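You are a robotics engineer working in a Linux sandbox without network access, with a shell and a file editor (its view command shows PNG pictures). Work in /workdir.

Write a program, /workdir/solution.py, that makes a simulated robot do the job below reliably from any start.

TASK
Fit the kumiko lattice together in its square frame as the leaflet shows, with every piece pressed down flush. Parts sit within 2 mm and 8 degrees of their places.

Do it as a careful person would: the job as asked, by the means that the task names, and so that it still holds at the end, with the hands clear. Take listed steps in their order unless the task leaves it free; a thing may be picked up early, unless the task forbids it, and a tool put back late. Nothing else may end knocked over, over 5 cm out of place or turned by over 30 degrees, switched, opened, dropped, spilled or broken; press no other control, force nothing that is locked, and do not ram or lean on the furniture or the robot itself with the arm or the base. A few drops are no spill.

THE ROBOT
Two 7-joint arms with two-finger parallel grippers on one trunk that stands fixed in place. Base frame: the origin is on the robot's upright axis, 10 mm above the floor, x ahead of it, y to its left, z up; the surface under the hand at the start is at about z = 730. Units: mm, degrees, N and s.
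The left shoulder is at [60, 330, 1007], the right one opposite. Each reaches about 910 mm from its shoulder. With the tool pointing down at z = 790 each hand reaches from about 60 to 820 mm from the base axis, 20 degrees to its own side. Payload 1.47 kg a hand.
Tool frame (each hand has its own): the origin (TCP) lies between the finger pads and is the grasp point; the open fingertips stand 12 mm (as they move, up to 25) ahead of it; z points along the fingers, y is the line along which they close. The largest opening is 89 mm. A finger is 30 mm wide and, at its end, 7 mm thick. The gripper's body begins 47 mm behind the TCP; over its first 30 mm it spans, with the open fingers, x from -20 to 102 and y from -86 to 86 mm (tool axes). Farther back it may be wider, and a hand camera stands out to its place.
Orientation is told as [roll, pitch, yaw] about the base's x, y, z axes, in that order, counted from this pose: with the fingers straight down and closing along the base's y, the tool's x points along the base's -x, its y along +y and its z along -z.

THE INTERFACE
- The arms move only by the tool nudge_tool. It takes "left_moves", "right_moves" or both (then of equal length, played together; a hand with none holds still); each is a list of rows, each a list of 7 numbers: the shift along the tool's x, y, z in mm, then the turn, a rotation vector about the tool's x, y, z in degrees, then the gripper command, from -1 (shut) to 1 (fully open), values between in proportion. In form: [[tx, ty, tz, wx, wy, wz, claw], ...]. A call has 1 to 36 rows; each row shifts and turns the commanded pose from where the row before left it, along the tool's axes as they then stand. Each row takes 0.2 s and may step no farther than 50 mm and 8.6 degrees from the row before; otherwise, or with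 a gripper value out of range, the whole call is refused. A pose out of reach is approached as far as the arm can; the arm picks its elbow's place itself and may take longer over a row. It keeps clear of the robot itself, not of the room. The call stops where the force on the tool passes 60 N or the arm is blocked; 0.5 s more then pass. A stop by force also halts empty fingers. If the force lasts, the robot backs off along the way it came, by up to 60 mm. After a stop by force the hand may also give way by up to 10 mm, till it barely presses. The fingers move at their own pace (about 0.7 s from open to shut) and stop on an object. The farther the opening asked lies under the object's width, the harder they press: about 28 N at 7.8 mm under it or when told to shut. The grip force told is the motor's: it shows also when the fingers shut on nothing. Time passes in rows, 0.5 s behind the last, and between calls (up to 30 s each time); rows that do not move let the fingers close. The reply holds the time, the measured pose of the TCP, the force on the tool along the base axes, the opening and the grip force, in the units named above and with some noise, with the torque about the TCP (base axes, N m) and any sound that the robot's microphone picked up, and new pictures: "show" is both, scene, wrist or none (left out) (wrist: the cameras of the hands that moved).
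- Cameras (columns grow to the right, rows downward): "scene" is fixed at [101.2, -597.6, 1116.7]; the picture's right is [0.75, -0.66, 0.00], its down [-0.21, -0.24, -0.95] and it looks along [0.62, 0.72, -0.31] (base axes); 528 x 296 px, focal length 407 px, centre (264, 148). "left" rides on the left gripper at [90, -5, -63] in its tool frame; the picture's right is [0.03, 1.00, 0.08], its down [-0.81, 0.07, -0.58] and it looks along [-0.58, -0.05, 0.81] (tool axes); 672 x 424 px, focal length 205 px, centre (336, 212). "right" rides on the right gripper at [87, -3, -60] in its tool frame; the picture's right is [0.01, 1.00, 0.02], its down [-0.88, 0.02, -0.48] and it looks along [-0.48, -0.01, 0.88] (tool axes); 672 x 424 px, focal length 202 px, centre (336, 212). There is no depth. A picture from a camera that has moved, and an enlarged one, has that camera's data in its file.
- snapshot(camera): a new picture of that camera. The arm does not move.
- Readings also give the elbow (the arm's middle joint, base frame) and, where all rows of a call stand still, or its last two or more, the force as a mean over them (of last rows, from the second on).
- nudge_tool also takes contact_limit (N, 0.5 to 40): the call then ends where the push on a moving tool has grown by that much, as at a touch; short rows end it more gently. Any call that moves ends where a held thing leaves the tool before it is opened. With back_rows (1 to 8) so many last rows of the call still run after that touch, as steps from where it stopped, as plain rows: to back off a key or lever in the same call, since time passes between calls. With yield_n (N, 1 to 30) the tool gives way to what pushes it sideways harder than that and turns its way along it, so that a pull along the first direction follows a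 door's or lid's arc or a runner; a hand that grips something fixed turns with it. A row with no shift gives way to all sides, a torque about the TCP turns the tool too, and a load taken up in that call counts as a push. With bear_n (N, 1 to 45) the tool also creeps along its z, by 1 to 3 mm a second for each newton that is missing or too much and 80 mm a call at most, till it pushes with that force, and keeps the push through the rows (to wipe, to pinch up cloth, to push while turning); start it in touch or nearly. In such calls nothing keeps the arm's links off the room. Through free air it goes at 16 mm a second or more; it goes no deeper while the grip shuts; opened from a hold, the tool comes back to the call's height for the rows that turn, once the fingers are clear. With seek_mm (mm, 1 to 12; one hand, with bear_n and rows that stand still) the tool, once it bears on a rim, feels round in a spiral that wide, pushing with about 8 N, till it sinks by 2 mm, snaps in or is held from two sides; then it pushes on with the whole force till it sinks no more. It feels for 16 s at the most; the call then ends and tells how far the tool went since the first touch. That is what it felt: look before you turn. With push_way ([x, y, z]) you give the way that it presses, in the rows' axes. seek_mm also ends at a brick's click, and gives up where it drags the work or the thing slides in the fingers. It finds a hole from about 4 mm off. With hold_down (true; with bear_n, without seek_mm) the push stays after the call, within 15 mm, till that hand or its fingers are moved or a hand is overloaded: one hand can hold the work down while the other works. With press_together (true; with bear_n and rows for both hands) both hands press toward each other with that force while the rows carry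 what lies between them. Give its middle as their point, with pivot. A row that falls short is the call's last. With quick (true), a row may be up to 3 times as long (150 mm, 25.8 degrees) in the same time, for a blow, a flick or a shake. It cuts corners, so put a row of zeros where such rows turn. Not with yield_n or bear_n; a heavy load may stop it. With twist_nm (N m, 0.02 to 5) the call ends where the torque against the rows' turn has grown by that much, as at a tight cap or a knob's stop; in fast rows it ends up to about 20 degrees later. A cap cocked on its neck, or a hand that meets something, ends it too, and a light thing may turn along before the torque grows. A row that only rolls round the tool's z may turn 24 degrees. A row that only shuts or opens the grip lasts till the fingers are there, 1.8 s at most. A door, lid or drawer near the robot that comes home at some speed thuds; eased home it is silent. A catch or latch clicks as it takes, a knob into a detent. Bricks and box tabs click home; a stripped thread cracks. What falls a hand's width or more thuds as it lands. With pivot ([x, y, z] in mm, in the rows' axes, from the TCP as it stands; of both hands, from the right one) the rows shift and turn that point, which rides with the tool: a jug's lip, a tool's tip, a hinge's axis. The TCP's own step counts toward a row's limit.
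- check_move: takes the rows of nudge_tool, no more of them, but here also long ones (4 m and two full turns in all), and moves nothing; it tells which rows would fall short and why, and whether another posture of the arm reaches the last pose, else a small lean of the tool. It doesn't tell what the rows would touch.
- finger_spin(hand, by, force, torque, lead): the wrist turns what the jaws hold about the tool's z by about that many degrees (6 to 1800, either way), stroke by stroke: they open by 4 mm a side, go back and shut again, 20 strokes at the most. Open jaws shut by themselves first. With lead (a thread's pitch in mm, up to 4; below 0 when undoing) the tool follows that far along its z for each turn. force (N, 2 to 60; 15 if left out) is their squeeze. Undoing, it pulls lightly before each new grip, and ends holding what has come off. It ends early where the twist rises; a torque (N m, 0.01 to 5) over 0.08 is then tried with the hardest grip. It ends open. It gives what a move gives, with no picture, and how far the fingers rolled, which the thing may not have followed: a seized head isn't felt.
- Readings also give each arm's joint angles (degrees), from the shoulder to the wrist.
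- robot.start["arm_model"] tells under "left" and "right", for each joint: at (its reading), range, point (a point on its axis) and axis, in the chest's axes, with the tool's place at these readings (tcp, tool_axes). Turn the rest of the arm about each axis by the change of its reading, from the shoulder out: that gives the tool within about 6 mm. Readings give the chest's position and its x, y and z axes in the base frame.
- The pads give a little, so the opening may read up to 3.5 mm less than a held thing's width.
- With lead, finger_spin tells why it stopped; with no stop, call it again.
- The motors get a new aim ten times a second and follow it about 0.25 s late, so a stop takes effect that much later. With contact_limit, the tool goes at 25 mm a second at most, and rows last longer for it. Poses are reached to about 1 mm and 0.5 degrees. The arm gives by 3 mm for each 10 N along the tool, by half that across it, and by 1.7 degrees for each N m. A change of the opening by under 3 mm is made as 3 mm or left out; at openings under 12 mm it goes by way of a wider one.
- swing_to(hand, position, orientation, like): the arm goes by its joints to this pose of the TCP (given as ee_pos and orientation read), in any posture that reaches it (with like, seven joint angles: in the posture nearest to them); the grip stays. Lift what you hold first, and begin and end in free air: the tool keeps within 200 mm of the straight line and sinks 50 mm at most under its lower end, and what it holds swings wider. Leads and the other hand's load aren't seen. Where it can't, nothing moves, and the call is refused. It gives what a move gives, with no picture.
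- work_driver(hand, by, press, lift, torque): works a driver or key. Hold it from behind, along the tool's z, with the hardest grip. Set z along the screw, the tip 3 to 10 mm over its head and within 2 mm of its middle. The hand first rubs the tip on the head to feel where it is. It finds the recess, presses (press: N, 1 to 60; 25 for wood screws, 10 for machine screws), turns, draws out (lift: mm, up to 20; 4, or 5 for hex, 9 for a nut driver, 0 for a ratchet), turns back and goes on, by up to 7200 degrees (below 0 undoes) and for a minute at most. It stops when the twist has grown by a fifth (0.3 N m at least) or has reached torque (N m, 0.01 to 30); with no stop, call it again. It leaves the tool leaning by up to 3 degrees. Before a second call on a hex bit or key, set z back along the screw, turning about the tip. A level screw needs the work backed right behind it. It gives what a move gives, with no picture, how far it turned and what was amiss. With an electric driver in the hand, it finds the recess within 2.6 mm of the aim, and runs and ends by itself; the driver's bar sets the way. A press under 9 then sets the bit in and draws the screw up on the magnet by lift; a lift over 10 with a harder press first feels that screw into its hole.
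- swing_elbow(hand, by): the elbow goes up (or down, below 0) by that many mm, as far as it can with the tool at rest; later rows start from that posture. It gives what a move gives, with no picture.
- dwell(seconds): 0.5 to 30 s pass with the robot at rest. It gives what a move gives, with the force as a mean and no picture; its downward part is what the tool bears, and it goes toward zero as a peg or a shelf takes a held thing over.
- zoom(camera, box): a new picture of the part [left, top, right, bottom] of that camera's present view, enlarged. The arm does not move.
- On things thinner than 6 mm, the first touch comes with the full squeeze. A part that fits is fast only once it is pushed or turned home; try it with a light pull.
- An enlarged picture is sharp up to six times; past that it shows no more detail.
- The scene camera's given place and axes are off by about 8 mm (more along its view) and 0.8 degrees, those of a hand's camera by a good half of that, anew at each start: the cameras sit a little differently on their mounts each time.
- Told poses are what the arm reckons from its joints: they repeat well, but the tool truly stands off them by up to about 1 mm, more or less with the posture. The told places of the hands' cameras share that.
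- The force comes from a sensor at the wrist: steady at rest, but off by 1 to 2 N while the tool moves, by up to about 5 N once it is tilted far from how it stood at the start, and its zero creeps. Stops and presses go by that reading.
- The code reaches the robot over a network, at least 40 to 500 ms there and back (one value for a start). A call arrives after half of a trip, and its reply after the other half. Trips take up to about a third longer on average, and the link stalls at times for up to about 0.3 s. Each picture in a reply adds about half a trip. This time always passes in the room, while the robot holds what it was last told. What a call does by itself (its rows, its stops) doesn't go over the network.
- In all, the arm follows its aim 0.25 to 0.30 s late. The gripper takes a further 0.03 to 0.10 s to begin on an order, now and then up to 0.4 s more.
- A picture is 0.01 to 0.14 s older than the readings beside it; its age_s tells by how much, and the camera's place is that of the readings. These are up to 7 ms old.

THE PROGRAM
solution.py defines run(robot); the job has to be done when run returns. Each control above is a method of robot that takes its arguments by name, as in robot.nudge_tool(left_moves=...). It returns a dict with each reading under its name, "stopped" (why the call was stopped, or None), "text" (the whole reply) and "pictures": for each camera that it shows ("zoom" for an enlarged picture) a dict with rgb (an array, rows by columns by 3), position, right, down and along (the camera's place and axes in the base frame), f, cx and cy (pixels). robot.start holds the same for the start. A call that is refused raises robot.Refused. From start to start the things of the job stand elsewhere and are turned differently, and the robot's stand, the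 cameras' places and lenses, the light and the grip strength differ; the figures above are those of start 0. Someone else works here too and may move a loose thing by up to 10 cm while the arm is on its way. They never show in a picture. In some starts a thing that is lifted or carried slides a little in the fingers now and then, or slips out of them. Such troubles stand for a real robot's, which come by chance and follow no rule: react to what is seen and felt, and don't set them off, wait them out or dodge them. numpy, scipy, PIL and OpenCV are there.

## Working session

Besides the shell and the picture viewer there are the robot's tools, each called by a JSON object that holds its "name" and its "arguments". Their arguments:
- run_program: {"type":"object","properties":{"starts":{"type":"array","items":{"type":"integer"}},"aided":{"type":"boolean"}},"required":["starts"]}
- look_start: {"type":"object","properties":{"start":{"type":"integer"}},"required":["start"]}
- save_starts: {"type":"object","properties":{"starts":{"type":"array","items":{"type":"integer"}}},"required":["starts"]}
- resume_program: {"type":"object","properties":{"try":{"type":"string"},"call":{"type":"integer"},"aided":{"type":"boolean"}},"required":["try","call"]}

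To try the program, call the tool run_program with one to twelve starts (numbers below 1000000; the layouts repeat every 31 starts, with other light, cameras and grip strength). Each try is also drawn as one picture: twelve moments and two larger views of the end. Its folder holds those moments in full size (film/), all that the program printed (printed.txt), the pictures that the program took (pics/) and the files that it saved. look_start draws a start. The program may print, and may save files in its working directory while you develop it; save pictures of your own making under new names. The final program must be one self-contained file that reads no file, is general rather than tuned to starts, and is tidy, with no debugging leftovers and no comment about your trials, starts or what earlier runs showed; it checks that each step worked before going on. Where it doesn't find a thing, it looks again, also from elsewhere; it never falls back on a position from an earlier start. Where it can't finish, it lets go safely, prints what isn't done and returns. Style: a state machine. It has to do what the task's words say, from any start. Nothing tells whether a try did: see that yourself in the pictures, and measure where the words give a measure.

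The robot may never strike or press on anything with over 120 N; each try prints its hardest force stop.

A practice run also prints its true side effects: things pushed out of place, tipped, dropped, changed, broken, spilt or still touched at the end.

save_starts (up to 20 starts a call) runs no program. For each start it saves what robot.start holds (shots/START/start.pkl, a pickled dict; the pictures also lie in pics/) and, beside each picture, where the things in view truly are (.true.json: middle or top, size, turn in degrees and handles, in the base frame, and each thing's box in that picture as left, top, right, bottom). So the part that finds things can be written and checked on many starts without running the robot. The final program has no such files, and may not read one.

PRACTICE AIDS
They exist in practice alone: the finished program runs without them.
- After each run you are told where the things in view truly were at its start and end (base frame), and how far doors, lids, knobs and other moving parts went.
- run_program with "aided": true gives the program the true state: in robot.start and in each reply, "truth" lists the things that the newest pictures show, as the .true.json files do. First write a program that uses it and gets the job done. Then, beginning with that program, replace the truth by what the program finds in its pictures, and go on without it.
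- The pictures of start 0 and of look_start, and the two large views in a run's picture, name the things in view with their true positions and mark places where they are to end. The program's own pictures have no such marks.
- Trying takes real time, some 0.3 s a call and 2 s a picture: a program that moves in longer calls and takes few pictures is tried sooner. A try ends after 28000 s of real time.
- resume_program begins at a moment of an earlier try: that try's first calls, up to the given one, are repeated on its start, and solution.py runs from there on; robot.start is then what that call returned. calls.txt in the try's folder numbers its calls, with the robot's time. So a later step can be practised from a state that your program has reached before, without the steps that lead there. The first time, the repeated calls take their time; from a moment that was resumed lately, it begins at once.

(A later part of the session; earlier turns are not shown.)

```bash
cd /workdir && cat src/c_survey.py
```

```text
# ------------------------------------------------------------------ survey

COUNTS = {"bar": 4, "cross": 8, "diamond": 4, "ring": 1}
STRIPS = ("bar", "cross")
NOTCH_UP, ON_SIDE, NOTCH_DOWN = 0, 90, 180
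ON_MAT, ASTRIDE, ON_TABLE = 0, 0.5, 1
NOTCH_SIDES = {"bar": np.add.outer([-PITCH, PITCH], [-BAR_NOTCH, BAR_NOTCH]).ravel() / 2,
               "cross": np.array([-CROSS_NOTCH, CROSS_NOTCH]) / 2}
# The ratings (0 to 1) from which a fitted piece counts as seen, and as seen beyond doubt.
SEEN, SURE = 0.25, 0.42
# A fit is more likely chance if the piece lies across the mat's edge, far from the mat, or at any tilt.
ASTRIDE_DISCOUNT, REMOTE_DISCOUNT, STRAY_DISCOUNT = 0.07, 0.15, 0.18
# Weights of redness, blueness and lightness against the mat, and an offset, that tell a kind's colour.
COLOURS = {"bar": (0, -1.0, 1.1, -0.6), "cross": (1.5, -0.6, 0.2, -0.92),
           "diamond": (-3.0, -1.3, 0.6, -0.5), "ring": (1.3, 0.4, 0.2, -0.6)}
SEARCH_YAWS = {"bar": range(-90, 90, 2), "cross": range(-90, 90, 5), "diamond": range(0, 90, 9), "ring": [0]}


class Mat:
    """The mat: the pose of its top, its half sizes, and the room that the leaflet takes behind it."""

    def __init__(self, pose, half):
        self.pose, self.half, self.level = pose, half, pose.t[2]
        stand = Shape([(rectangle(0, 60, -235, 235), 0, 250)])
        self.leaflet = Body("leaflet", stand, pose @ shift(half[0] - 20) @ turn(y=21))

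    def beyond(self, points):
        """How far the points lie outside the mat's sides; negative over the mat."""
        return (abs(self.pose.inv() @ points)[..., :2] - self.half).max(-1)

    def height_of(self, points):
        """How high the points stand over the mat or, beside it, over the table."""
        return points[..., 2] - self.level + MAT_THICKNESS * (self.beyond(points) > 2.5)

    def balance(self, view, bodies):
        """Give the view the mat's colour in it, as the grey that other colours are judged by."""
        colours = view.colours_at(self.pose @ Grid(-self.half, self.half, 6.0).at_height(0), bodies)
        colours = colours[np.isfinite(colours[..., 0])]
        if len(colours) > 100:
            view.grey = np.median(colours, 0)
        return view


class Kit:
    """Makes bodies of the kit's parts at their measured size."""

    def __init__(self, unit):
        self.unit, self.shapes = unit, {}

    def body(self, kind, pose, stance=0):
        if (kind, stance) not in self.shapes:
            self.shapes[kind, stance] = Shape(PRISMS[kind], self.unit, stance)
        return Body(kind, self.shapes[kind, stance], pose, stance)


def gap(a, b):
    """The widest gap between two convex polygons along any of their sides' normals."""
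    normals = direction(np.r_[a - np.roll(a, 1, 0), b - np.roll(b, 1, 0)])[:, ::-1] * (1, -1)
    a, b = a @ normals.T, b @ normals.T
    return np.maximum(a.min(0) - b.max(0), b.min(0) - a.max(0)).max()


def blend(views, points, layers, steepness=10):
    """Merge the views' top-view layers, each counting most where it looks straight down."""
    layers = np.array(layers)
    weights = np.array([direction(view.pose.t - points)[..., 2:] ** steepness for view in views], np.float32)
    weights *= np.isfinite(layers[..., :1])
    return (np.nan_to_num(layers) * weights).sum(0) / (weights.sum(0) + 1e-9)


def find_mat(views, frame, level):
    """The grey mat under the frame: the rectangle at whose sides the wood's brown begins."""
    grid, best = Grid((-300, -480), (300, 480), 2.0), (-np.inf, None)
    for yaw in np.arange(-12, 12.1, 0.5):
        pose = shift(*frame.pose.t[:2], level) @ turn(z=yaw)
        points = pose @ grid.at_height(0)
        blues = [np.diff(chroma(view.colours_at(points, [frame])))[..., 0] for view in views]
        slopes = blend(views, points, [np.dstack(np.gradient(blue)) for blue in blues]).clip(-0.12, 0.12)
        sides, score = [], 0
        for profile, places in ((slopes[:, 60:-60, 0].mean(1), grid.xy[:, 0, 0]),
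                                (slopes[80:-80, :, 1].mean(0), grid.xy[0, :, 1])):
            size = np.subtract.outer(places, places) / MAT_SIZE[len(sides)]
            pairs = np.where(abs(size - 1) < 0.12, -np.subtract.outer(profile, profile), -np.inf)
            sides.append(places[list(np.unravel_index(pairs.argmax(), pairs.shape))])
            score += pairs.max()
        if score > best[0]:
            best = score, Mat(pose @ shift(*np.mean(sides, 1)), np.ptp(sides, axis=1) / 2)
    return best[1]


def edge_field(colours):
    """Edge strength (0 to 1) times the cosine and sine of twice the edge normal's angle."""
    gx, gy = np.gradient(255 * colours ** (1 / 2.2), axis=(0, 1))
    field = np.dstack([dot(gx, gx) - dot(gy, gy), 2 * dot(gx, gy)])
    size = np.sqrt(norm(field))[..., None]
    return field / (size * (size + 8) + 1e-6)


def edge_match(field, grid, edges, yaw):
    """How well (0 to 1) these edges of a shape, turned by the yaw, lie on the edge field at each of its cells."""
    cells = (turned(edges[:, 0, :2], yaw) / grid.step).round().astype(int)
    x, y = turned(edges[:, 1, :2], yaw).T
    half = abs(cells).max(0)
    kernel = np.zeros((*(2 * half + 1), 2), np.float32)
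    np.add.at(kernel, tuple((cells + half).T), np.c_[y * y - x * x, -2 * x * y] / len(edges))
    return sum(cv2.filter2D(field[..., k], -1, kernel[..., k], borderType=cv2.BORDER_CONSTANT) for k in (0, 1)).clip(0)


def template_peaks(field, grid, zone, shape, yaws):
    """Places (x, y, yaw) in the zone, the best first, where both sides of the shape's top show in an edge field."""
    left = shape.top_edges[:, 0, 1] > 0
    best, best_yaw = np.zeros((2, *zone.shape), np.float32)
    for yaw in yaws:
        sides = [edge_match(field, grid, shape.top_edges[side], yaw) for side in (left, ~left)]
        score = np.sqrt(sides[0] * sides[1]) * zone
        best_yaw[score > best] = yaw
        best = np.maximum(best, score)
    while best.max() > 0.12:
        cell = np.unravel_index(best.argmax(), best.shape)
        yield *grid.xy[cell], best_yaw[cell]
        taken, length = np.zeros(best.shape, np.uint8), 1.5 * shape.high[0]
        grid.paint(taken, turned(rectangle(-length, length, -5, 5), best_yaw[cell]) + grid.xy[cell], 255)
        best[taken > 0] = 0


def likeness(colours, grey, kind):
    """How much (0 to 1) the linear colours look like that kind of piece.

    A burnt-out channel counts as brighter, and glare may turn any piece white.
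    """
    glare = (2.5 * (colours.min(-1) - 0.55)).clip(0, 0.4)
    colours = colours + 4 * (colours - 0.85).clip(0)
    tint = np.concatenate([chroma(colours) - chroma(grey), np.log((colours[..., 1:2] + 0.002) / grey[1])], -1)
    return (tint @ COLOURS[kind][:3] + COLOURS[kind][3]).clip(glare, 1)


def colour_share(views, piece, others):
    """The share of the piece's visible top that shows its colour, in the view with the least glare."""
    point, _, a, b = piece.shape.top_edges.transpose(1, 0, 2)
    points = piece.pose @ (point - 2.3 * (a + b) + 2.6 * UP)
    shares = [0.0]
    for view in views:
        seen = points[view.sees(points, [piece, *others])]
        if len(seen):
            shares.append(likeness(sample(view.image, view.project(seen)), view.grey, piece.kind).mean())
    return max(shares)


def cut_strength(views, strip, others, places):
    """How clearly (0 to 1) edges run across the strip's top at these places along it."""
    points = strip.pose @ [(x, 0, strip.shape.high[2]) for x in places]
    strengths = [0.0]
    for view in views:
        seen = points[view.sees(points, others)]
        if len(seen):
            pixels = view.project(seen)
            along = direction(view.project(seen + strip.pose.R[:, 0]) - pixels)
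            strengths.extend(edge_candidates(view, pixels, along, 2)[1][:, 0])
    return np.mean(strengths)


def end_contrast(views, strip, others, side):
    """By how much, in log colour, the strip's top differs from what lies past that end of it."""
    length, _, top = strip.shape.high
    points = strip.pose @ [(side * (length + x), 0, top) for x in (-10, -8, -6, 6, 8, 10)]
    colours = [np.log(sample(view.image, view.project(points)) + 0.004)
               for view in views if view.sees(points[:3], others).all()]
    return np.mean([norm(colour[:3].mean(0) - colour[3:].mean(0)) for colour in colours] or [1.0])


def fit_piece(views, piece, others, spread, slop):
    """Fit a loose piece; a strip on its side may have its notches on either hand."""
    twins = [Body(piece.kind, piece.shape, piece.pose @ turn(z=spin), piece.stance)
             for spin in ((0, 180) if piece.stance == ON_SIDE else (0,))]
    supports = [fit(views, [twin], others, spread, slop=slop) for twin in twins]
    piece.pose = twins[np.argmax(supports)].pose
    return max(supports) * colour_share(views, piece, others) ** 0.6


def confirm(views, kit, piece, others, level):
    """Fit a guessed piece in the views that look most steeply down on it: (rating, piece)."""
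    views = [view for view in views if view.sees(piece.pose @ piece.shape.top_edges[:, 0], others).mean() > 0.5]
    views = sorted(views, key=lambda view: -direction(view.pose.t - piece.pose.t)[2])[:4]
    length = piece.shape.high[0]
    swing = np.degrees(2.5 / length)
    spread = (3, 3, 0.3, 0.2, 0.05 * swing, swing) if level else (3, 3, 3, 5, 1.5 * swing, swing)
    if piece.kind in STRIPS and piece.stance != ON_SIDE:
        fit(views, [piece], others, spread, slop=0.8)
        notched = cut_strength(views, piece, others, kit.unit * NOTCH_SIDES[piece.kind]) > 0.15
        piece = kit.body(piece.kind, piece.pose, NOTCH_UP if notched else NOTCH_DOWN)
    rating = fit_piece(views, piece, others, spread, 0.8)
    if piece.kind in STRIPS:
        rating *= min(1, *(0.2 + 1.6 * end_contrast(views, piece, others, side) for side in (-1, 1)))
    if piece.kind == "bar":
        rating *= min(1, *(0.3 + 3 * cut_strength(views, piece, others, [end]) for end in (-length, length)))
    return rating, piece


def refit(views, piece, others):
    """Fit a surveyed piece in close views, and rate it. A level piece tilts only if that fits clearly better."""
    swing, margin = np.degrees(2.5 / piece.shape.high[0]), 0.1 * (piece.pose.tilt() < 1)
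    tilted = Body(piece.kind, piece.shape, piece.pose, piece.stance)
    rating = fit_piece(views, piece, others, (3, 3, 0.7, 0.3, 0.1 * swing, swing), 0.15)
    tilted_rating = fit_piece(views, tilted, others, (3, 3, 2.5, 4, swing, swing), 0.15)
    if tilted_rating > rating + margin:
        piece.pose, rating = tilted.pose, tilted_rating
    return rating


def guess_pieces(views, kit, mat, known, sunk, stance):
    """Pieces whose outline and colour show in the top view, resting that share of the mat's thickness under its top."""
    grid, ground = Grid(mat.pose.t[:2] - (380, 600), mat.pose.t[:2] + (270, 600), 1.5), mat.level - sunk * MAT_THICKNESS
    points = grid.at_height(ground + kit.unit * (7 if stance == ON_SIDE else HEIGHT))
    colours = [view.colours_at(points, known) for view in views]
    field = cv2.GaussianBlur(blend(views, points, [edge_field(c) for c in colours]), (0, 0), 0.7)
    beyond, on_mat = mat.beyond(points), mat.pose.inv() @ points
    off_leaflet = (on_mat[..., 0] < mat.half[0] + 10) | (abs(on_mat[..., 1]) > 200)
    for kind, count in missing(known).items():
        if stance == ON_SIDE and kind not in STRIPS:
            continue
        alike = blend(views, points, [likeness(c, view.grey, kind)[..., None] for c, view in zip(colours, views)])
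        alike = cv2.dilate(alike.astype(np.float32), np.ones((7, 7))) * off_leaflet
        model = kit.body(kind, None, stance if kind in STRIPS else 0)
        zone = {ON_MAT: beyond < 5, ASTRIDE: (beyond > -5) & (beyond < model.shape.high[0]), ON_TABLE: beyond > 0}[sunk]
        peaks = template_peaks(field * alike[..., None], grid, zone, model.shape, SEARCH_YAWS[kind])
        for x, y, yaw in itertools.islice(peaks, count + 5):
            guess = kit.body(kind, shift(x, y, ground + model.shape.high[2]) @ turn(z=yaw), model.stance)
            nearest = mat.beyond(guess.pose @ guess.shape.vertices).min()
            if {ON_MAT: True, ASTRIDE: nearest < 3, ON_TABLE: nearest > -5}[sunk]:
                yield guess


def missing(bodies):
    """How many pieces of each kind the kit has besides these."""
    return Counter(COUNTS) - Counter(body.kind for body in bodies)


def best_pieces(rated, known, least):
    """The best rated pieces that stand apart, at most as many as are missing."""
    pieces = []
    for rating, piece in sorted(rated, key=lambda entry: -entry[0]):
        apart = all(gap(piece.outline(), other.outline()) > -2 for other in pieces)
        if rating > least and apart and missing(known + pieces)[piece.kind]:
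            pieces.append(piece)
    return pieces


def find_pieces(views, kit, mat, known, expected):
    """Rated pieces on the mat, on the table or across the mat's edge, and at the poses of `expected`."""
    rated = [confirm(views, kit, guess, known, level=False) for guess in expected]
    for sunk, stance in itertools.product((ON_MAT, ASTRIDE, ON_TABLE), (NOTCH_DOWN, ON_SIDE)):
        for guess in guess_pieces(views, kit, mat, known, sunk, stance):
            rating, piece = confirm(views, kit, guess, known, level=sunk != ASTRIDE)
            remoteness = np.interp(mat.beyond(piece.pose.t), (70, 150), (0, 1))
            rated.append((rating - ASTRIDE_DISCOUNT * (sunk == ASTRIDE) - REMOTE_DISCOUNT * remoteness, piece))
    return rated


def core_points(piece, poses):
    """Points along the piece's midline for each pose, given as position, yaw, pitch and roll."""
    share = np.linspace(-1, 1, 20)
    if piece.kind in STRIPS:
        core = np.outer(share, (piece.shape.high[0], 0, 0))
    else:
        core = 0.87 * piece.shape.high[0] * np.c_[np.cos(3 * share), np.sin(3 * share), 0 * share]
    axes = Rotation.from_euler("ZYX", poses[:, 3:], degrees=True).as_matrix()
    return core @ axes.transpose(0, 2, 1) + poses[:, None, :3]


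def trace(views, ridges, piece, mat):
    """The pose, at any tilt, that lays the piece's midline best on the views' ridges of its colour."""
    def on_ridge(points):
        layers = [sample(ridge, view.project(points), np.nan)[..., None] for view, ridge in zip(views, ridges)]
        return blend(views, points, layers, 3)[..., 0]

    random, count = np.random.default_rng(0), 4000
    points = mat.pose @ random.uniform(np.r_[-mat.half, 0], np.r_[mat.half, 50], (count, 50, 3))
    seeds = points.reshape(-1, 3)[np.argsort(-on_ridge(points).ravel())[:count // 20]].repeat(20, 0)
    swing = np.degrees(1 / piece.shape.high[0])
    poses = np.c_[0 * seeds, random.uniform(0, 180, count), random.normal(0, 10 * swing, (count, 2))]
    poses[:, :3] = seeds - core_points(piece, poses)[np.arange(count), np.arange(count) % 20]
    for reach in (8, 6, 4, 3, 2, 1, 0):
        best = poses[np.argsort(-on_ridge(core_points(piece, poses)).mean(1))[:30]]
        poses = np.r_[best, best.repeat(50, 0) + random.normal(0, reach, (1500, 6)) * np.repeat([1, swing], 3)]
    roll = 0 if piece.kind in STRIPS else poses[0, 5]
    return shift(*poses[0, :3]) @ turn(z=poses[0, 3]) @ turn(y=poses[0, 4]) @ turn(x=roll)


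def ridge_map(view, kind, known):
    """How much the view shows, at each pixel, a stripe of that kind's colour that nothing known explains."""
    explained = view.mask([body for body in known if body.kind in (kind, "leaflet")]).astype(np.uint8)
    alike = (likeness(view.image, view.grey, kind) * (1 - cv2.dilate(explained, np.ones((5, 5))))).astype(np.float32)
    ridge = cv2.GaussianBlur(alike, (0, 0), 4) - cv2.GaussianBlur(alike, (0, 0), 16)
    ridge[view.mask([view.gripper])] = np.nan
    return ridge


def find_strays(views, kit, mat, known):
    """Rated pieces, of the missing kinds, that lie on the frame or lean on something."""
    rated = []
    for kind, count in missing(known).items():
        traced = []
        for _ in range(count + 1):
            ridges = [ridge_map(view, kind, [mat.leaflet, *known, *traced]) for view in views]
            pose = trace(views, ridges, kit.body(kind, None), mat)
            if kind in STRIPS:
                guesses = [kit.body(kind, pose @ turn(x=roll), stance)
                           for roll in (0, 30, -30) for stance in (NOTCH_DOWN, ON_SIDE)]
            else:
                guesses = [kit.body(kind, pose @ turn(z=yaw)) for yaw in SEARCH_YAWS[kind]]
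            fits = [confirm(views, kit, guess, known, level=False) for guess in guesses]
            rating, stray = confirm(views, kit, max(fits, key=lambda entry: entry[0])[1], known, level=False)
            rated.append((rating - STRAY_DISCOUNT, stray))
            traced.append(stray)
    return rated
```

```bash
cd /workdir && ls runs/029_start21 runs/029_start21/film; ls runs/029_start21/pics | wc -l; ls runs/029_start21/pics | tail -30; cat runs/029_start21/printed.txt; wc -l runs/029_start21/calls.txt; tail -5 runs/029_start21/calls.txt | cut -c1-250
```

```text
runs/029_start21:
calls.txt
film
film.png
pics
printed.txt
solution.py

runs/029_start21/film:
00_0s.png
01_62s.png
02_113s.png
03_193s.png
04_336s.png
05_571s.png
06_885s.png
07_1183s.png
08_1461s.png
09_1708s.png
10_2109s.png
11_2481s.png
598
961_zoom.json
961_zoom.png
963_zoom.json
963_zoom.png
965_zoom.json
965_zoom.png
967_zoom.json
967_zoom.png
971_zoom.json
971_zoom.png
974_zoom.json
974_zoom.png
976_zoom.json
976_zoom.png
978_zoom.json
978_zoom.png
980_zoom.json
980_zoom.png
984_zoom.json
984_zoom.png
986_zoom.json
986_zoom.png
988_zoom.json
988_zoom.png
990_zoom.json
990_zoom.png
992_zoom.json
992_zoom.png
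998_zoom.json
998_zoom.png
Setback in approach: the piece is not where it was
Setback in carry: the piece slipped out of the fingers
Setback in relay: the piece slipped out of the fingers
Setback in line_up: letting the piece in did not succeed
Setback in choose: no piece for the right diamond is to be seen
Setback in choose: no piece for the right diamond is to be seen
Setback in choose: no piece for the right diamond is to be seen
Setback in choose: no piece for the right diamond is to be seen
Setback in choose: no piece for the right diamond is to be seen
Setback in choose: no piece for the right diamond is to be seen
Setback in choose: no piece for the right diamond is to be seen
Not done: right diamond, ring.
1070 runs/029_start21/calls.txt
1066 2451.7 s zoom
1067 2454.8 s nudge_tool
1068 2455.0 s zoom
1069 2478.3 s nudge_tool
1070 2480.7 s swing_to
```

```bash
cd /workdir && cat src/d_arm.py; awk '{printf "%s:%s:%s ", $1,$2,substr($4,1,1)}' runs/029_start21/calls.txt | tr ' ' '\n' | sed -n '470,740p' | tr '\n' ' '
```

```text
# -------------------------------------------------------------------- arms

# Takes a vector from the hand's axes to the tool's.
FLIP = np.array([1.0, -1.0, -1.0])
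# The outermost points of the gripper's body and camera, in the hand's axes.
BULK = np.array([(x, side * y, z) for side in (-1, 1)
                 for x, y, z in ((106, 48, 47), (118, 48, 85), (40, 70, 60), (0, 88, 45), (-40, 70, 60))])
NO_LOAD = np.zeros((0, 3))


class Trouble(Exception):
    """A step did not work out."""


def hand_pose(position, yaw=0.0, lean=0.0):
    """A hand that points down, turned by the yaw and then leaning back from its camera."""
    return shift(*position) @ turn(z=yaw) @ turn(y=-lean)


def release_opening(width):
    """The least opening that surely frees a piece of that width."""
    return max(width + 4.5, 12.5)


class Arm:
    """One arm. A hand's pose is its TCP's, with z up the fingers and x toward the camera."""

    def __init__(self, robot, name):
        self.robot, self.name, self.side = robot, name, 1 if name == "left" else -1
        self.shoulder = np.array([60.0, 330.0 * self.side, 1007.0])
        self.rest = hand_pose((410, 350 * self.side, 1000))
        self.read(robot.start)
        self.asked_opening, self.mount = FULL_OPENING, Pose()
        self.obstacles, self.load, self.load_width = [], NO_LOAD, 0.0
        self.lens = View(robot.start["pictures"][name], self.mount, None)
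        self.bracket = self.pose.inv() @ self.lens.told

    def read(self, reply):
        def value(key):
            return np.array(reply[f"{self.name}_{key}"], float)
        R = Rotation.from_euler("xyz", value("orientation"), degrees=True).as_matrix()
        self.pose = Pose(R, value("ee_pos")) @ turn(z=180)
        self.joints, self.elbow = value("joint angles"), value("elbow")
        self.opening, self.stopped = float(value("opening")), reply["stopped"]

    def wrist(self, pose):
        """Where the wrist stands from the shoulder."""
        return pose.t + 247 * pose.R[:, 2] - self.shoulder

    def slack(self, pose):
        """How many mm of reach are left at the pose."""
        wrist = self.wrist(pose)
        axial = wrist @ pose.R[:, 2]
        return 649 - np.hypot(axial, np.sqrt(wrist @ wrist - axial ** 2) - 76)

    def clearance(self, pose):
        """How far the gripper and its load keep from the obstacles at the pose."""
        return min((body.distance(pose @ np.r_[BULK, self.load]).min() for body in self.obstacles), default=np.inf)

    def strain(self, pose):
        """What the pose costs the arm; infinite where the arm can't take it."""
        wrist, slack = self.wrist(pose), self.slack(pose)
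        twist = wrap(pose.yaw() - np.degrees(np.arctan2(wrist[1], wrist[0])))
        margin = min(slack, 400 - slack, 3 * (135 - abs(twist)))
        return 12 / margin if margin > 10 and self.clearance(pose) > 4 else np.inf

    def drawn_in(self, pose, margin=6.0):
        """The pose, drawn toward the shoulder till it is in reach and clear of the obstacles."""
        for _ in range(60):
            if min(self.slack(pose), self.clearance(pose)) > margin:
                break
            pose = pose.shifted(5 * direction((self.shoulder - pose.t) * (1, 1, 0)))
        return pose

    def follow(self, poses, step=45.0, **options):
        """Go straight from pose to pose; returns why the move was stopped, if it was."""
        if not all(self.slack(pose) > -30 for pose in poses):
            raise Trouble("a pose is out of reach")
        rows, claw = [], 2 * self.asked_opening / FULL_OPENING - 1
        for start, end in zip([self.pose, *poses], poses):
            whole = (start.inv() @ end).six()
            count = int(max(norm(whole[:3]) / step, norm(whole[3:]) / 8)) + 1
            for k in range(count):
                row = (Pose.of(whole * k / count).inv() @ Pose.of(whole * (k + 1) / count)).six()
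                rows.append([*(row * np.tile(FLIP, 2)).tolist(), claw])
        for first in range(0, len(rows), 36):
            self.read(self.robot.nudge_tool(**{f"{self.name}_moves": rows[first:first + 36]}, **options))
            if self.opening < self.load_width - 3:
                self.load, self.load_width = NO_LOAD, 0.0
                raise Trouble("the piece slipped out of the fingers")
            if self.stopped:
                break
        return self.stopped

    def is_at(self, pose):
        miss = (pose.inv() @ self.pose).six()
        return norm(miss[:3]) < 8 and norm(miss[3:]) < 3

    def move(self, *poses, step=45.0):
        """Go through the poses in free air, and make sure of arriving."""
        for way in (poses, poses[-1:]):
            if self.follow([*way, way[-1]], step):
                raise Trouble(self.stopped)
            if self.is_at(way[-1]):
                return
        raise Trouble("the arm fell short of a pose")

    def rise(self, height):
        """Draw the hand straight up. A push has to ease first, and parting from a piece may stop the move."""
        target = self.pose.shifted(UP * height)
        for _ in range(4):
            self.follow([target], 6.0)
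            if self.pose.t[2] > target.t[2] - 3:
                return
        raise Trouble("the hand does not come free")

    def travel(self, target, height=0.0, step=45.0):
        """Rise to the height, cross over with the wrist turning its free way round, and sink."""
        ends = [pose.shifted(UP * max(0, height - pose.t[2])) for pose in (self.pose, target)]
        yaws = [wrap(pose.yaw() + 20 * self.side) - 20 * self.side for pose in ends]
        start, end = (np.r_[(pose @ turn(z=-yaw)).six(), yaw] for pose, yaw in zip(ends, yaws))
        count = int(max(norm((end - start)[:3]) / step, norm((end - start)[3:]) / 7)) + 1
        way = [self.drawn_in(Pose.of(x[:6]) @ turn(z=x[6])) for x in np.linspace(start, end, count + 1)[1:-1]]
        self.move(ends[0], ends[0], *way, ends[1], ends[1], target, step=step)

    def touch(self, target, force=2.5, step=2.0):
        """Go to the target, feeling ahead; returns whether something was met."""
        return bool(self.follow([target], step, contact_limit=force))

    def bear(self, poses, force):
        """Go through the poses while pushing straight down with that force."""
        self.follow(poses, bear_n=force, push_way=(-UP @ self.pose.R * FLIP).tolist())

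    def grip(self, opening):
        self.asked_opening = float(np.clip(opening, 0, FULL_OPENING))
        self.follow([self.pose] * 2)

    def take(self, width, load):
        """Shut the fingers on a piece; `load` is its corners in the hand's axes. Returns whether it is held."""
        opening = self.asked_opening
        self.grip(0)
        if abs(self.opening - width) > 2:
            self.grip(opening)
            return False
        self.load, self.load_width = load, width
        return True

    def let_go(self):
        opening, self.load, self.load_width = release_opening(self.load_width), NO_LOAD, 0.0
        self.grip(opening)

    def pressing_pose(self, point, opening):
        """The most upright pose in reach that puts the fingertips on the point, if any."""
        for lean, twist in itertools.product(range(0, 55, 6), (0, 45, -45, 90, -90)):
            tips = hand_pose(point, self.pose.yaw() + twist, lean)
            hand = tips @ shift(FINGER_WIDTH / 2 if lean else 0, 0, fingertip(opening))
            if self.strain(hand) < np.inf:
                return hand
        return None

    def press(self, point, opening=0.0, force=10.0):
        """Press on the point with the fingertips; returns how much higher than that they came to rest.

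        Shut fingers don't press on what stands far proud, as they would tip it over.
        """
        hand = self.pressing_pose(point, opening)
        if not hand:
            raise Trouble("a piece is out of reach for pressing")
        if self.asked_opening != opening:
            self.grip(opening)
        self.travel(hand.shifted(UP * 20), hand.t[2] + 20)
        self.touch(hand.shifted(-4 * UP), step=2.5)
        if opening or self.pose.t[2] - hand.t[2] < 5:
            self.bear([self.pose] * 6, force)
        proud = self.pose.t[2] - hand.t[2]
        self.rise(15)
        return proud

    def unwind(self):
        """Draw in a hand that stands far out to its side, turning the wrist toward the middle of its range."""
        if abs(self.pose.t[1]) > 350:
            winding = np.sign(self.robot.start["arm_model"][self.name]["axis"][6][2] * self.joints[6])
            self.move(hand_pose((450, 330 * self.side, 1020), self.pose.yaw() - 40 * winding))

    def straighten(self):
        """Swing to the resting pose, into a posture with the elbow up."""
        self.read(self.robot.swing_to(hand=self.name, position=self.rest.t.tolist(),
                                      orientation=[0, 0, 180], like=[0, -20, 0, 125, 0, 70, 0]))
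        if self.stopped:
            raise Trouble(self.stopped)

    def tuck_elbow(self):
        """Raise an elbow that has wandered outward, where it might meet a wall."""
        outward = direction(np.cross(UP, self.wrist(self.pose))) * self.side
        if (self.elbow - self.shoulder) @ outward > 50:
            self.read(self.robot.swing_elbow(hand=self.name, by=200))

    def park(self):
        if norm(self.pose.t - self.rest.t) > 20:
            self.travel(hand_pose((520, 220 * self.side, 980)), min(self.pose.t[2] + 70, 980))
            self.straighten()

    def look(self, at=None, focal=None):
        """Take a picture, enlarged to that focal length round a point if one is given."""
        if at is None:
            picture = self.robot.snapshot(camera=self.name)["pictures"][self.name]
        else:
            self.lens.pose = self.pose @ self.bracket @ self.mount
            half = self.lens.size / 2 * min(1, self.lens.focal / focal)
            middle = self.lens.project(at).clip(half, self.lens.size - half)
            box = np.r_[middle - half, middle + half].clip(0, np.tile(self.lens.size, 2)).tolist()
            picture = self.robot.zoom(camera=self.name, box=box)["pictures"]["zoom"]
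        return View(picture, self.mount, Body("gripper", gripper_shape(self.opening), self.pose))
470:1121.5:n 471:1121.7:z 472:1124.6:n 473:1124.8:z 474:1127.6:n 475:1127.8:z 476:1130.3:n 477:1131.8:s 478:1135.2:n 479:1135.4:z 480:1138.2:n 481:1138.5:z 482:1141.3:n 483:1141.5:z 484:1144.2:n 485:1144.4:z 486:1172.0:n 487:1173.7:s 488:1177.3:n 489:1177.5:z 490:1180.1:n 491:1180.4:z 492:1183.2:n 493:1183.4:z 494:1186.3:n 495:1186.5:z 496:1189.6:n 497:1189.8:z 498:1192.6:n 499:1194.2:s 500:1197.3:n 501:1197.5:z 502:1200.2:n 503:1200.5:z 504:1203.4:n 505:1203.6:z 506:1206.5:n 507:1206.7:z 508:1209.8:n 509:1210.0:z 510:1242.8:n 511:1244.4:s 512:1249.2:n 513:1249.4:z 514:1250.7:n 515:1252.1:n 516:1254.6:n 517:1256.0:n 518:1257.3:n 519:1260.7:n 520:1262.0:n 521:1262.3:s 522:1262.6:z 523:1264.5:n 524:1267.4:n 525:1268.7:n 526:1270.3:n 527:1271.6:n 528:1273.6:n 529:1276.5:n 530:1278.4:n 531:1279.8:n 532:1280.7:n 533:1282.7:n 534:1285.6:n 535:1287.6:n 536:1289.0:n 537:1290.3:n 538:1293.2:n 539:1293.5:z 540:1297.0:n 541:1299.2:s 542:1304.3:n 543:1304.5:z 544:1305.8:n 545:1307.2:n 546:1309.8:n 547:1311.1:n 548:1312.7:n 549:1316.6:n 550:1318.2:n 551:1318.4:s 552:1318.7:z 553:1320.5:n 554:1321.9:n 555:1329.7:n 556:1331.0:n 557:1332.6:n 558:1333.9:n 559:1336.3:n 560:1339.0:n 561:1341.0:n 562:1342.3:n 563:1343.5:n 564:1346.4:n 565:1346.6:z 566:1350.8:n 567:1352.6:s 568:1357.1:n 569:1357.4:z 570:1358.7:n 571:1360.0:n 572:1362.6:n 573:1363.9:n 574:1365.3:n 575:1368.7:n 576:1370.0:n 577:1370.2:s 578:1370.5:z 579:1372.3:n 580:1374.2:n 581:1375.5:n 582:1377.1:n 583:1378.5:n 584:1380.8:n 585:1383.6:n 586:1385.6:n 587:1387.1:n 588:1388.2:n 589:1391.2:n 590:1391.4:z 591:1394.9:n 592:1395.1:z 593:1396.4:n 594:1397.8:n 595:1400.3:n 596:1401.7:n 597:1403.0:n 598:1407.0:n 599:1408.5:n 600:1408.7:s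 601:1409.1:z 602:1410.8:n 603:1412.5:n 604:1413.9:n 605:1415.4:n 606:1416.8:n 607:1419.1:n 608:1422.0:n 609:1423.9:n 610:1425.3:n 611:1426.5:n 612:1429.4:n 613:1429.6:z 614:1433.4:n 615:1433.6:z 616:1434.9:n 617:1436.3:n 618:1438.8:n 619:1440.2:n 620:1441.7:n 621:1447.5:n 622:1448.9:n 623:1449.1:s 624:1449.4:z 625:1451.1:n 626:1452.8:n 627:1460.6:n 628:1468.3:n 629:1469.7:n 630:1471.2:n 631:1472.6:n 632:1474.7:n 633:1477.6:n 634:1479.5:n 635:1480.9:n 636:1481.8:n 637:1484.7:n 638:1485.0:z 639:1491.3:n 640:1492.8:s 641:1496.8:n 642:1497.0:z 643:1498.3:n 644:1499.7:n 645:1502.0:n 646:1503.4:n 647:1504.7:n 648:1509.5:n 649:1510.9:n 650:1511.2:s 651:1511.5:z 652:1513.3:n 653:1515.6:n 654:1516.9:n 655:1518.3:n 656:1519.6:n 657:1521.6:n 658:1524.5:n 659:1526.5:n 660:1527.8:n 661:1529.0:n 662:1531.7:n 663:1531.9:z 664:1537.3:n 665:1537.5:z 666:1538.8:n 667:1540.2:n 668:1542.5:n 669:1544.4:n 670:1545.8:n 671:1550.7:n 672:1552.1:n 673:1552.3:s 674:1552.6:z 675:1554.4:n 676:1556.7:n 677:1558.1:n 678:1559.4:n 679:1560.8:n 680:1562.7:n 681:1565.4:n 682:1567.3:n 683:1568.7:n 684:1569.9:n 685:1572.6:n 686:1572.8:z 687:1577.8:n 688:1578.0:z 689:1579.3:n 690:1580.7:n 691:1583.0:n 692:1584.9:n 693:1586.5:n 694:1591.0:n 695:1592.4:n 696:1592.6:s 697:1592.9:z 698:1595.0:n 699:1597.0:n 700:1604.8:n 701:1612.6:n 702:1620.3:n 703:1620.5:s 704:1620.9:z 705:1622.7:n 706:1630.5:n 707:1638.2:n 708:1646.0:n 709:1646.2:s 710:1646.5:z 711:1648.3:n 712:1656.1:n 713:1663.9:n 714:1671.6:n 715:1674.6:n 716:1677.7:n 717:1679.1:s 718:1680.1:s 719:1681.1:s 720:1686.6:n 721:1688.2:n 722:1690.8:n 723:1692.1:n 724:1693.5:n 725:1697.2:n 726:1698.6:s 727:1701.8:n 728:1702.1:z 729:1704.7:n 730:1705.0:z 731:1707.8:n 732:1708.0:z 733:1710.9:n 734:1711.1:z 735:1713.6:n 736:1715.2:s 737:1718.4:n 738:1718.6:z 739:1721.5:n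 740:1721.7:z 
```

```bash
cd /workdir && cat > dev/mont.py <<'EOF'
import sys,glob,re
from PIL import Image, ImageDraw
run,a,b=sys.argv[1],int(sys.argv[2]),int(sys.argv[3]); cols=int(sys.argv[4]) if len(sys.argv)>4 else 6
fs=sorted([(int(re.findall(r'(\d+)_',f.split('/')[-1])[0]),f) for f in glob.glob(f'runs/{run}/pics/*.png')])
fs=[x for x in fs if a<=x[0]<=b]
W=1800//cols; H=int(W*0.66)
rows=(len(fs)+cols-1)//cols
im=Image.new('RGB',(W*cols,H*rows))
d=ImageDraw.Draw(im)
for i,(n,f) in enumerate(fs):
    p=Image.open(f).convert('RGB'); p.thumbnail((W,H)); im.paste(p,((i%cols)*W,(i//cols)*H)); d.text(((i%cols)*W+3,(i//cols)*H+3),str(n),fill=(255,255,0))
im.save('view/a.png'); print(len(fs))
EOF
python3 dev/mont.py 029_start21 600 760 8
```

```text
27
```

View /workdir/view/a.png

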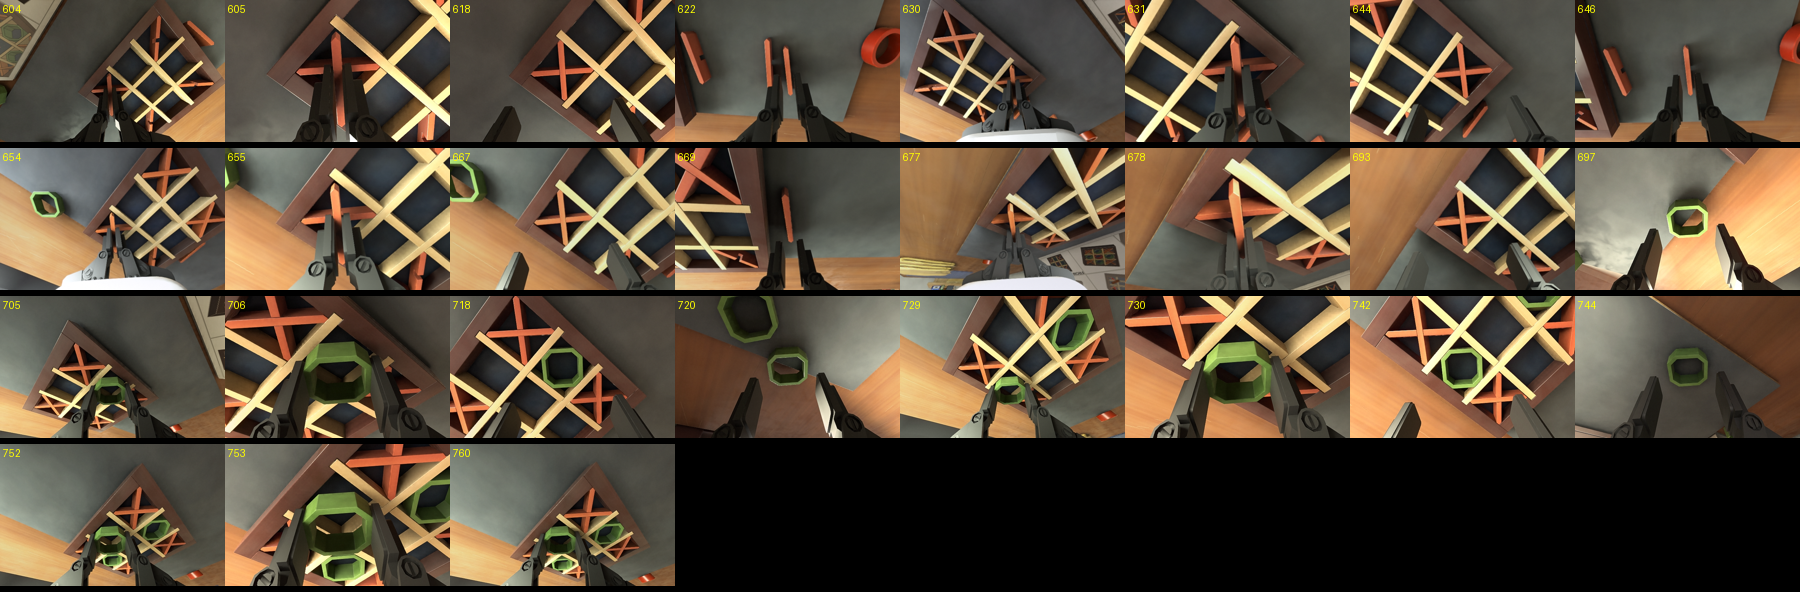

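```bash
cd /workdir && awk '{printf "%s:%s:%s ", $1,int($2),substr($4,1,2)}' runs/029_start21/calls.txt | tr ' ' '\n' | sed -n '740,830p' | tr '\n' ' '
```

```text
740:1721:zo 741:1724:nu 742:1724:zo 743:1727:nu 744:1727:zo 745:1739:nu 746:1741:sw 747:1744:nu 748:1744:zo 749:1747:nu 750:1747:zo 751:1750:nu 752:1750:zo 753:1753:nu 754:1753:zo 755:1756:nu 756:1757:zo 757:1760:nu 758:1761:sw 759:1764:nu 760:1764:zo 761:1767:nu 762:1767:zo 763:1770:nu 764:1770:zo 765:1773:nu 766:1773:zo 767:1777:nu 768:1777:zo 769:1804:nu 770:1805:zo 771:1806:nu 772:1807:nu 773:1809:nu 774:1811:nu 775:1813:nu 776:1816:nu 777:1818:nu 778:1818:sn 779:1818:zo 780:1820:nu 781:1822:nu 782:1823:nu 783:1825:nu 784:1826:nu 785:1828:nu 786:1831:nu 787:1833:nu 788:1834:nu 789:1835:nu 790:1838:nu 791:1838:zo 792:1842:nu 793:1848:nu 794:1850:sw 795:1851:sw 796:1852:sw 797:1855:nu 798:1855:zo 799:1858:nu 800:1858:zo 801:1861:nu 802:1861:zo 803:1864:nu 804:1864:zo 805:1867:nu 806:1869:sw 807:1872:nu 808:1872:zo 809:1875:nu 810:1875:zo 811:1878:nu 812:1878:zo 813:1880:nu 814:1881:zo 815:1892:nu 816:1894:sw 817:1898:nu 818:1898:zo 819:1901:nu 820:1901:zo 821:1904:nu 822:1904:zo 823:1907:nu 824:1907:zo 825:1910:nu 826:1910:zo 827:1913:nu 828:1915:sw 829:1918:nu 830:1918:zo 
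```

```bash
cd /workdir && python3 dev/mont.py 029_start21 752 900 7
```

```text
46
```

View /workdir/view/a.png

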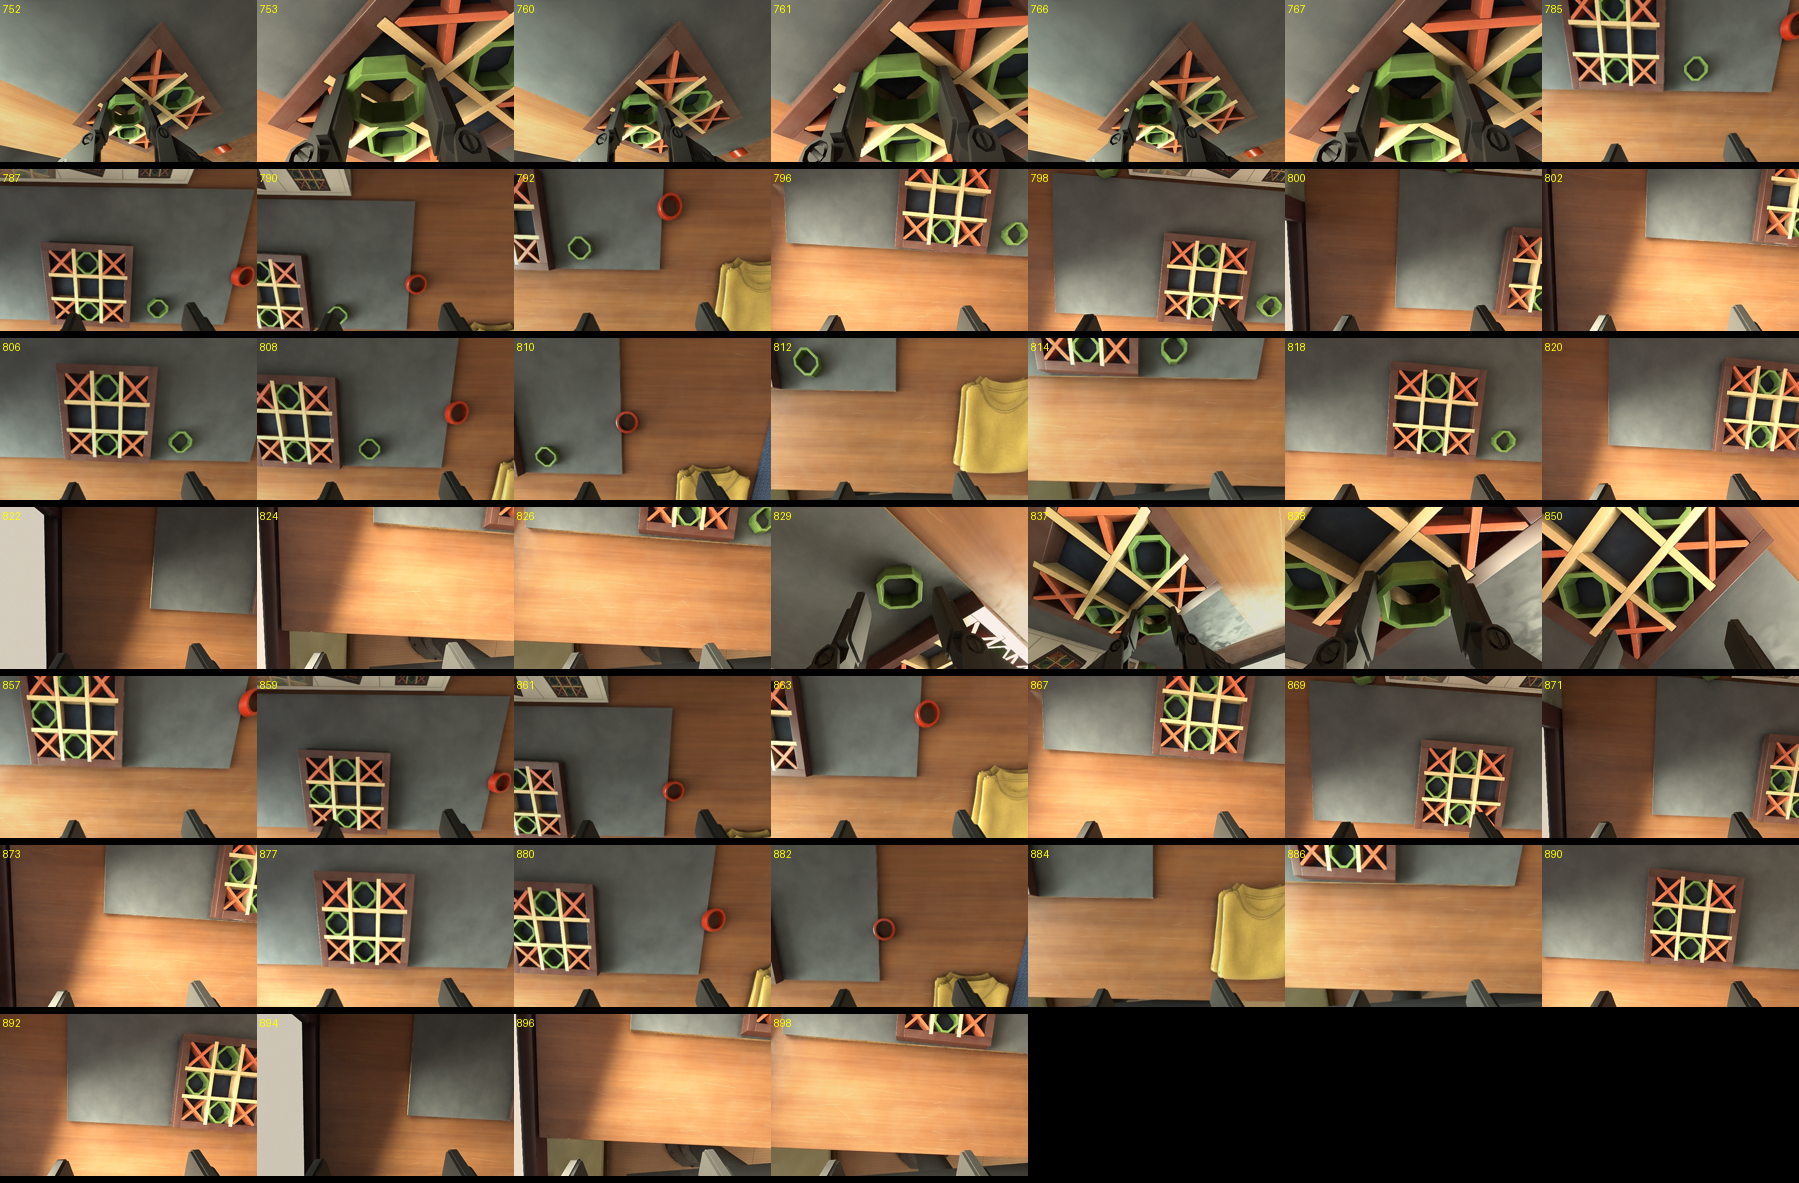

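```bash
cd /workdir && python3 dev/mont.py 029_start21 0 110 6
```

```text
31
```

View /workdir/view/a.png

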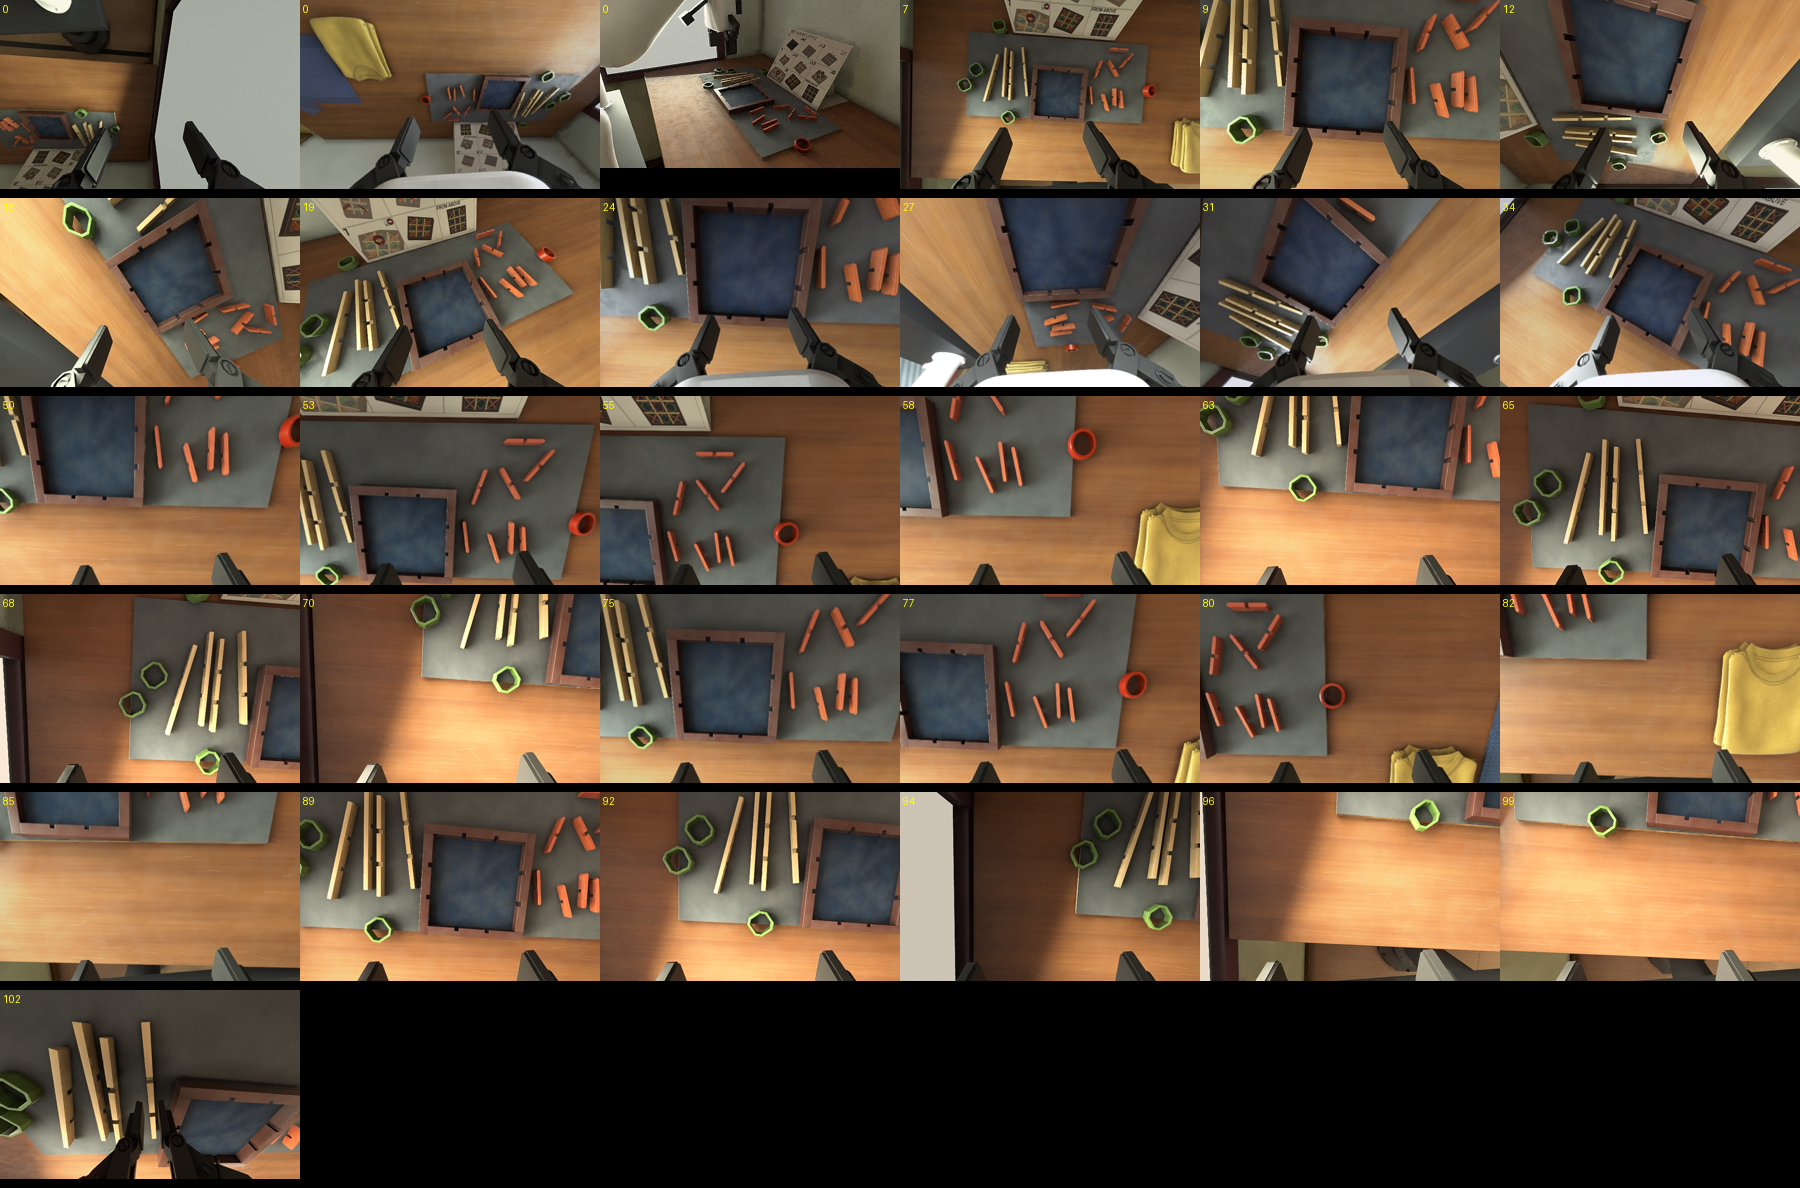

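{"name": "look_start", "arguments": {"start": 21}}

```text
clock: 0.0
left_ee_pos: [344.4, 612.0, 1082.1]
left_orientation: [0.0, 0.0, 0.0]
left_force: [0.0, 0.0, 0.0]
left_moment: [0.0, 0.0, 0.0]
left_opening: 88.8
left_gripper_force: 0.0
left_joint angles: [-37.9, -15.2, -5.9, 113.7, -1.5, 81.4, 136.7]
left_elbow: [36.1, 317.8, 1303.1]
right_ee_pos: [414.2, -206.7, 1079.1]
right_orientation: [-0.1, -0.1, 0.0]
right_force: [0.0, 0.0, 0.0]
right_moment: [0.0, 0.0, 0.0]
right_opening: 88.8
right_gripper_force: 0.0
right_joint angles: [90.7, -39.0, -50.4, 116.8, -29.1, 90.4, -132.8]
right_elbow: [102.2, -488.0, 1256.0]
chest position: [-0.2, -0.0, 1007.1]
chest axes: [[1.0, 0.0, 0.0], [0.0, 1.0, 0.0], [0.0, 0.0, 1.0]]
pictures: runs/030_start21/pics/000_scene.png, runs/030_start21/pics/000_right.png, runs/030_start21/pics/000_left.png
```

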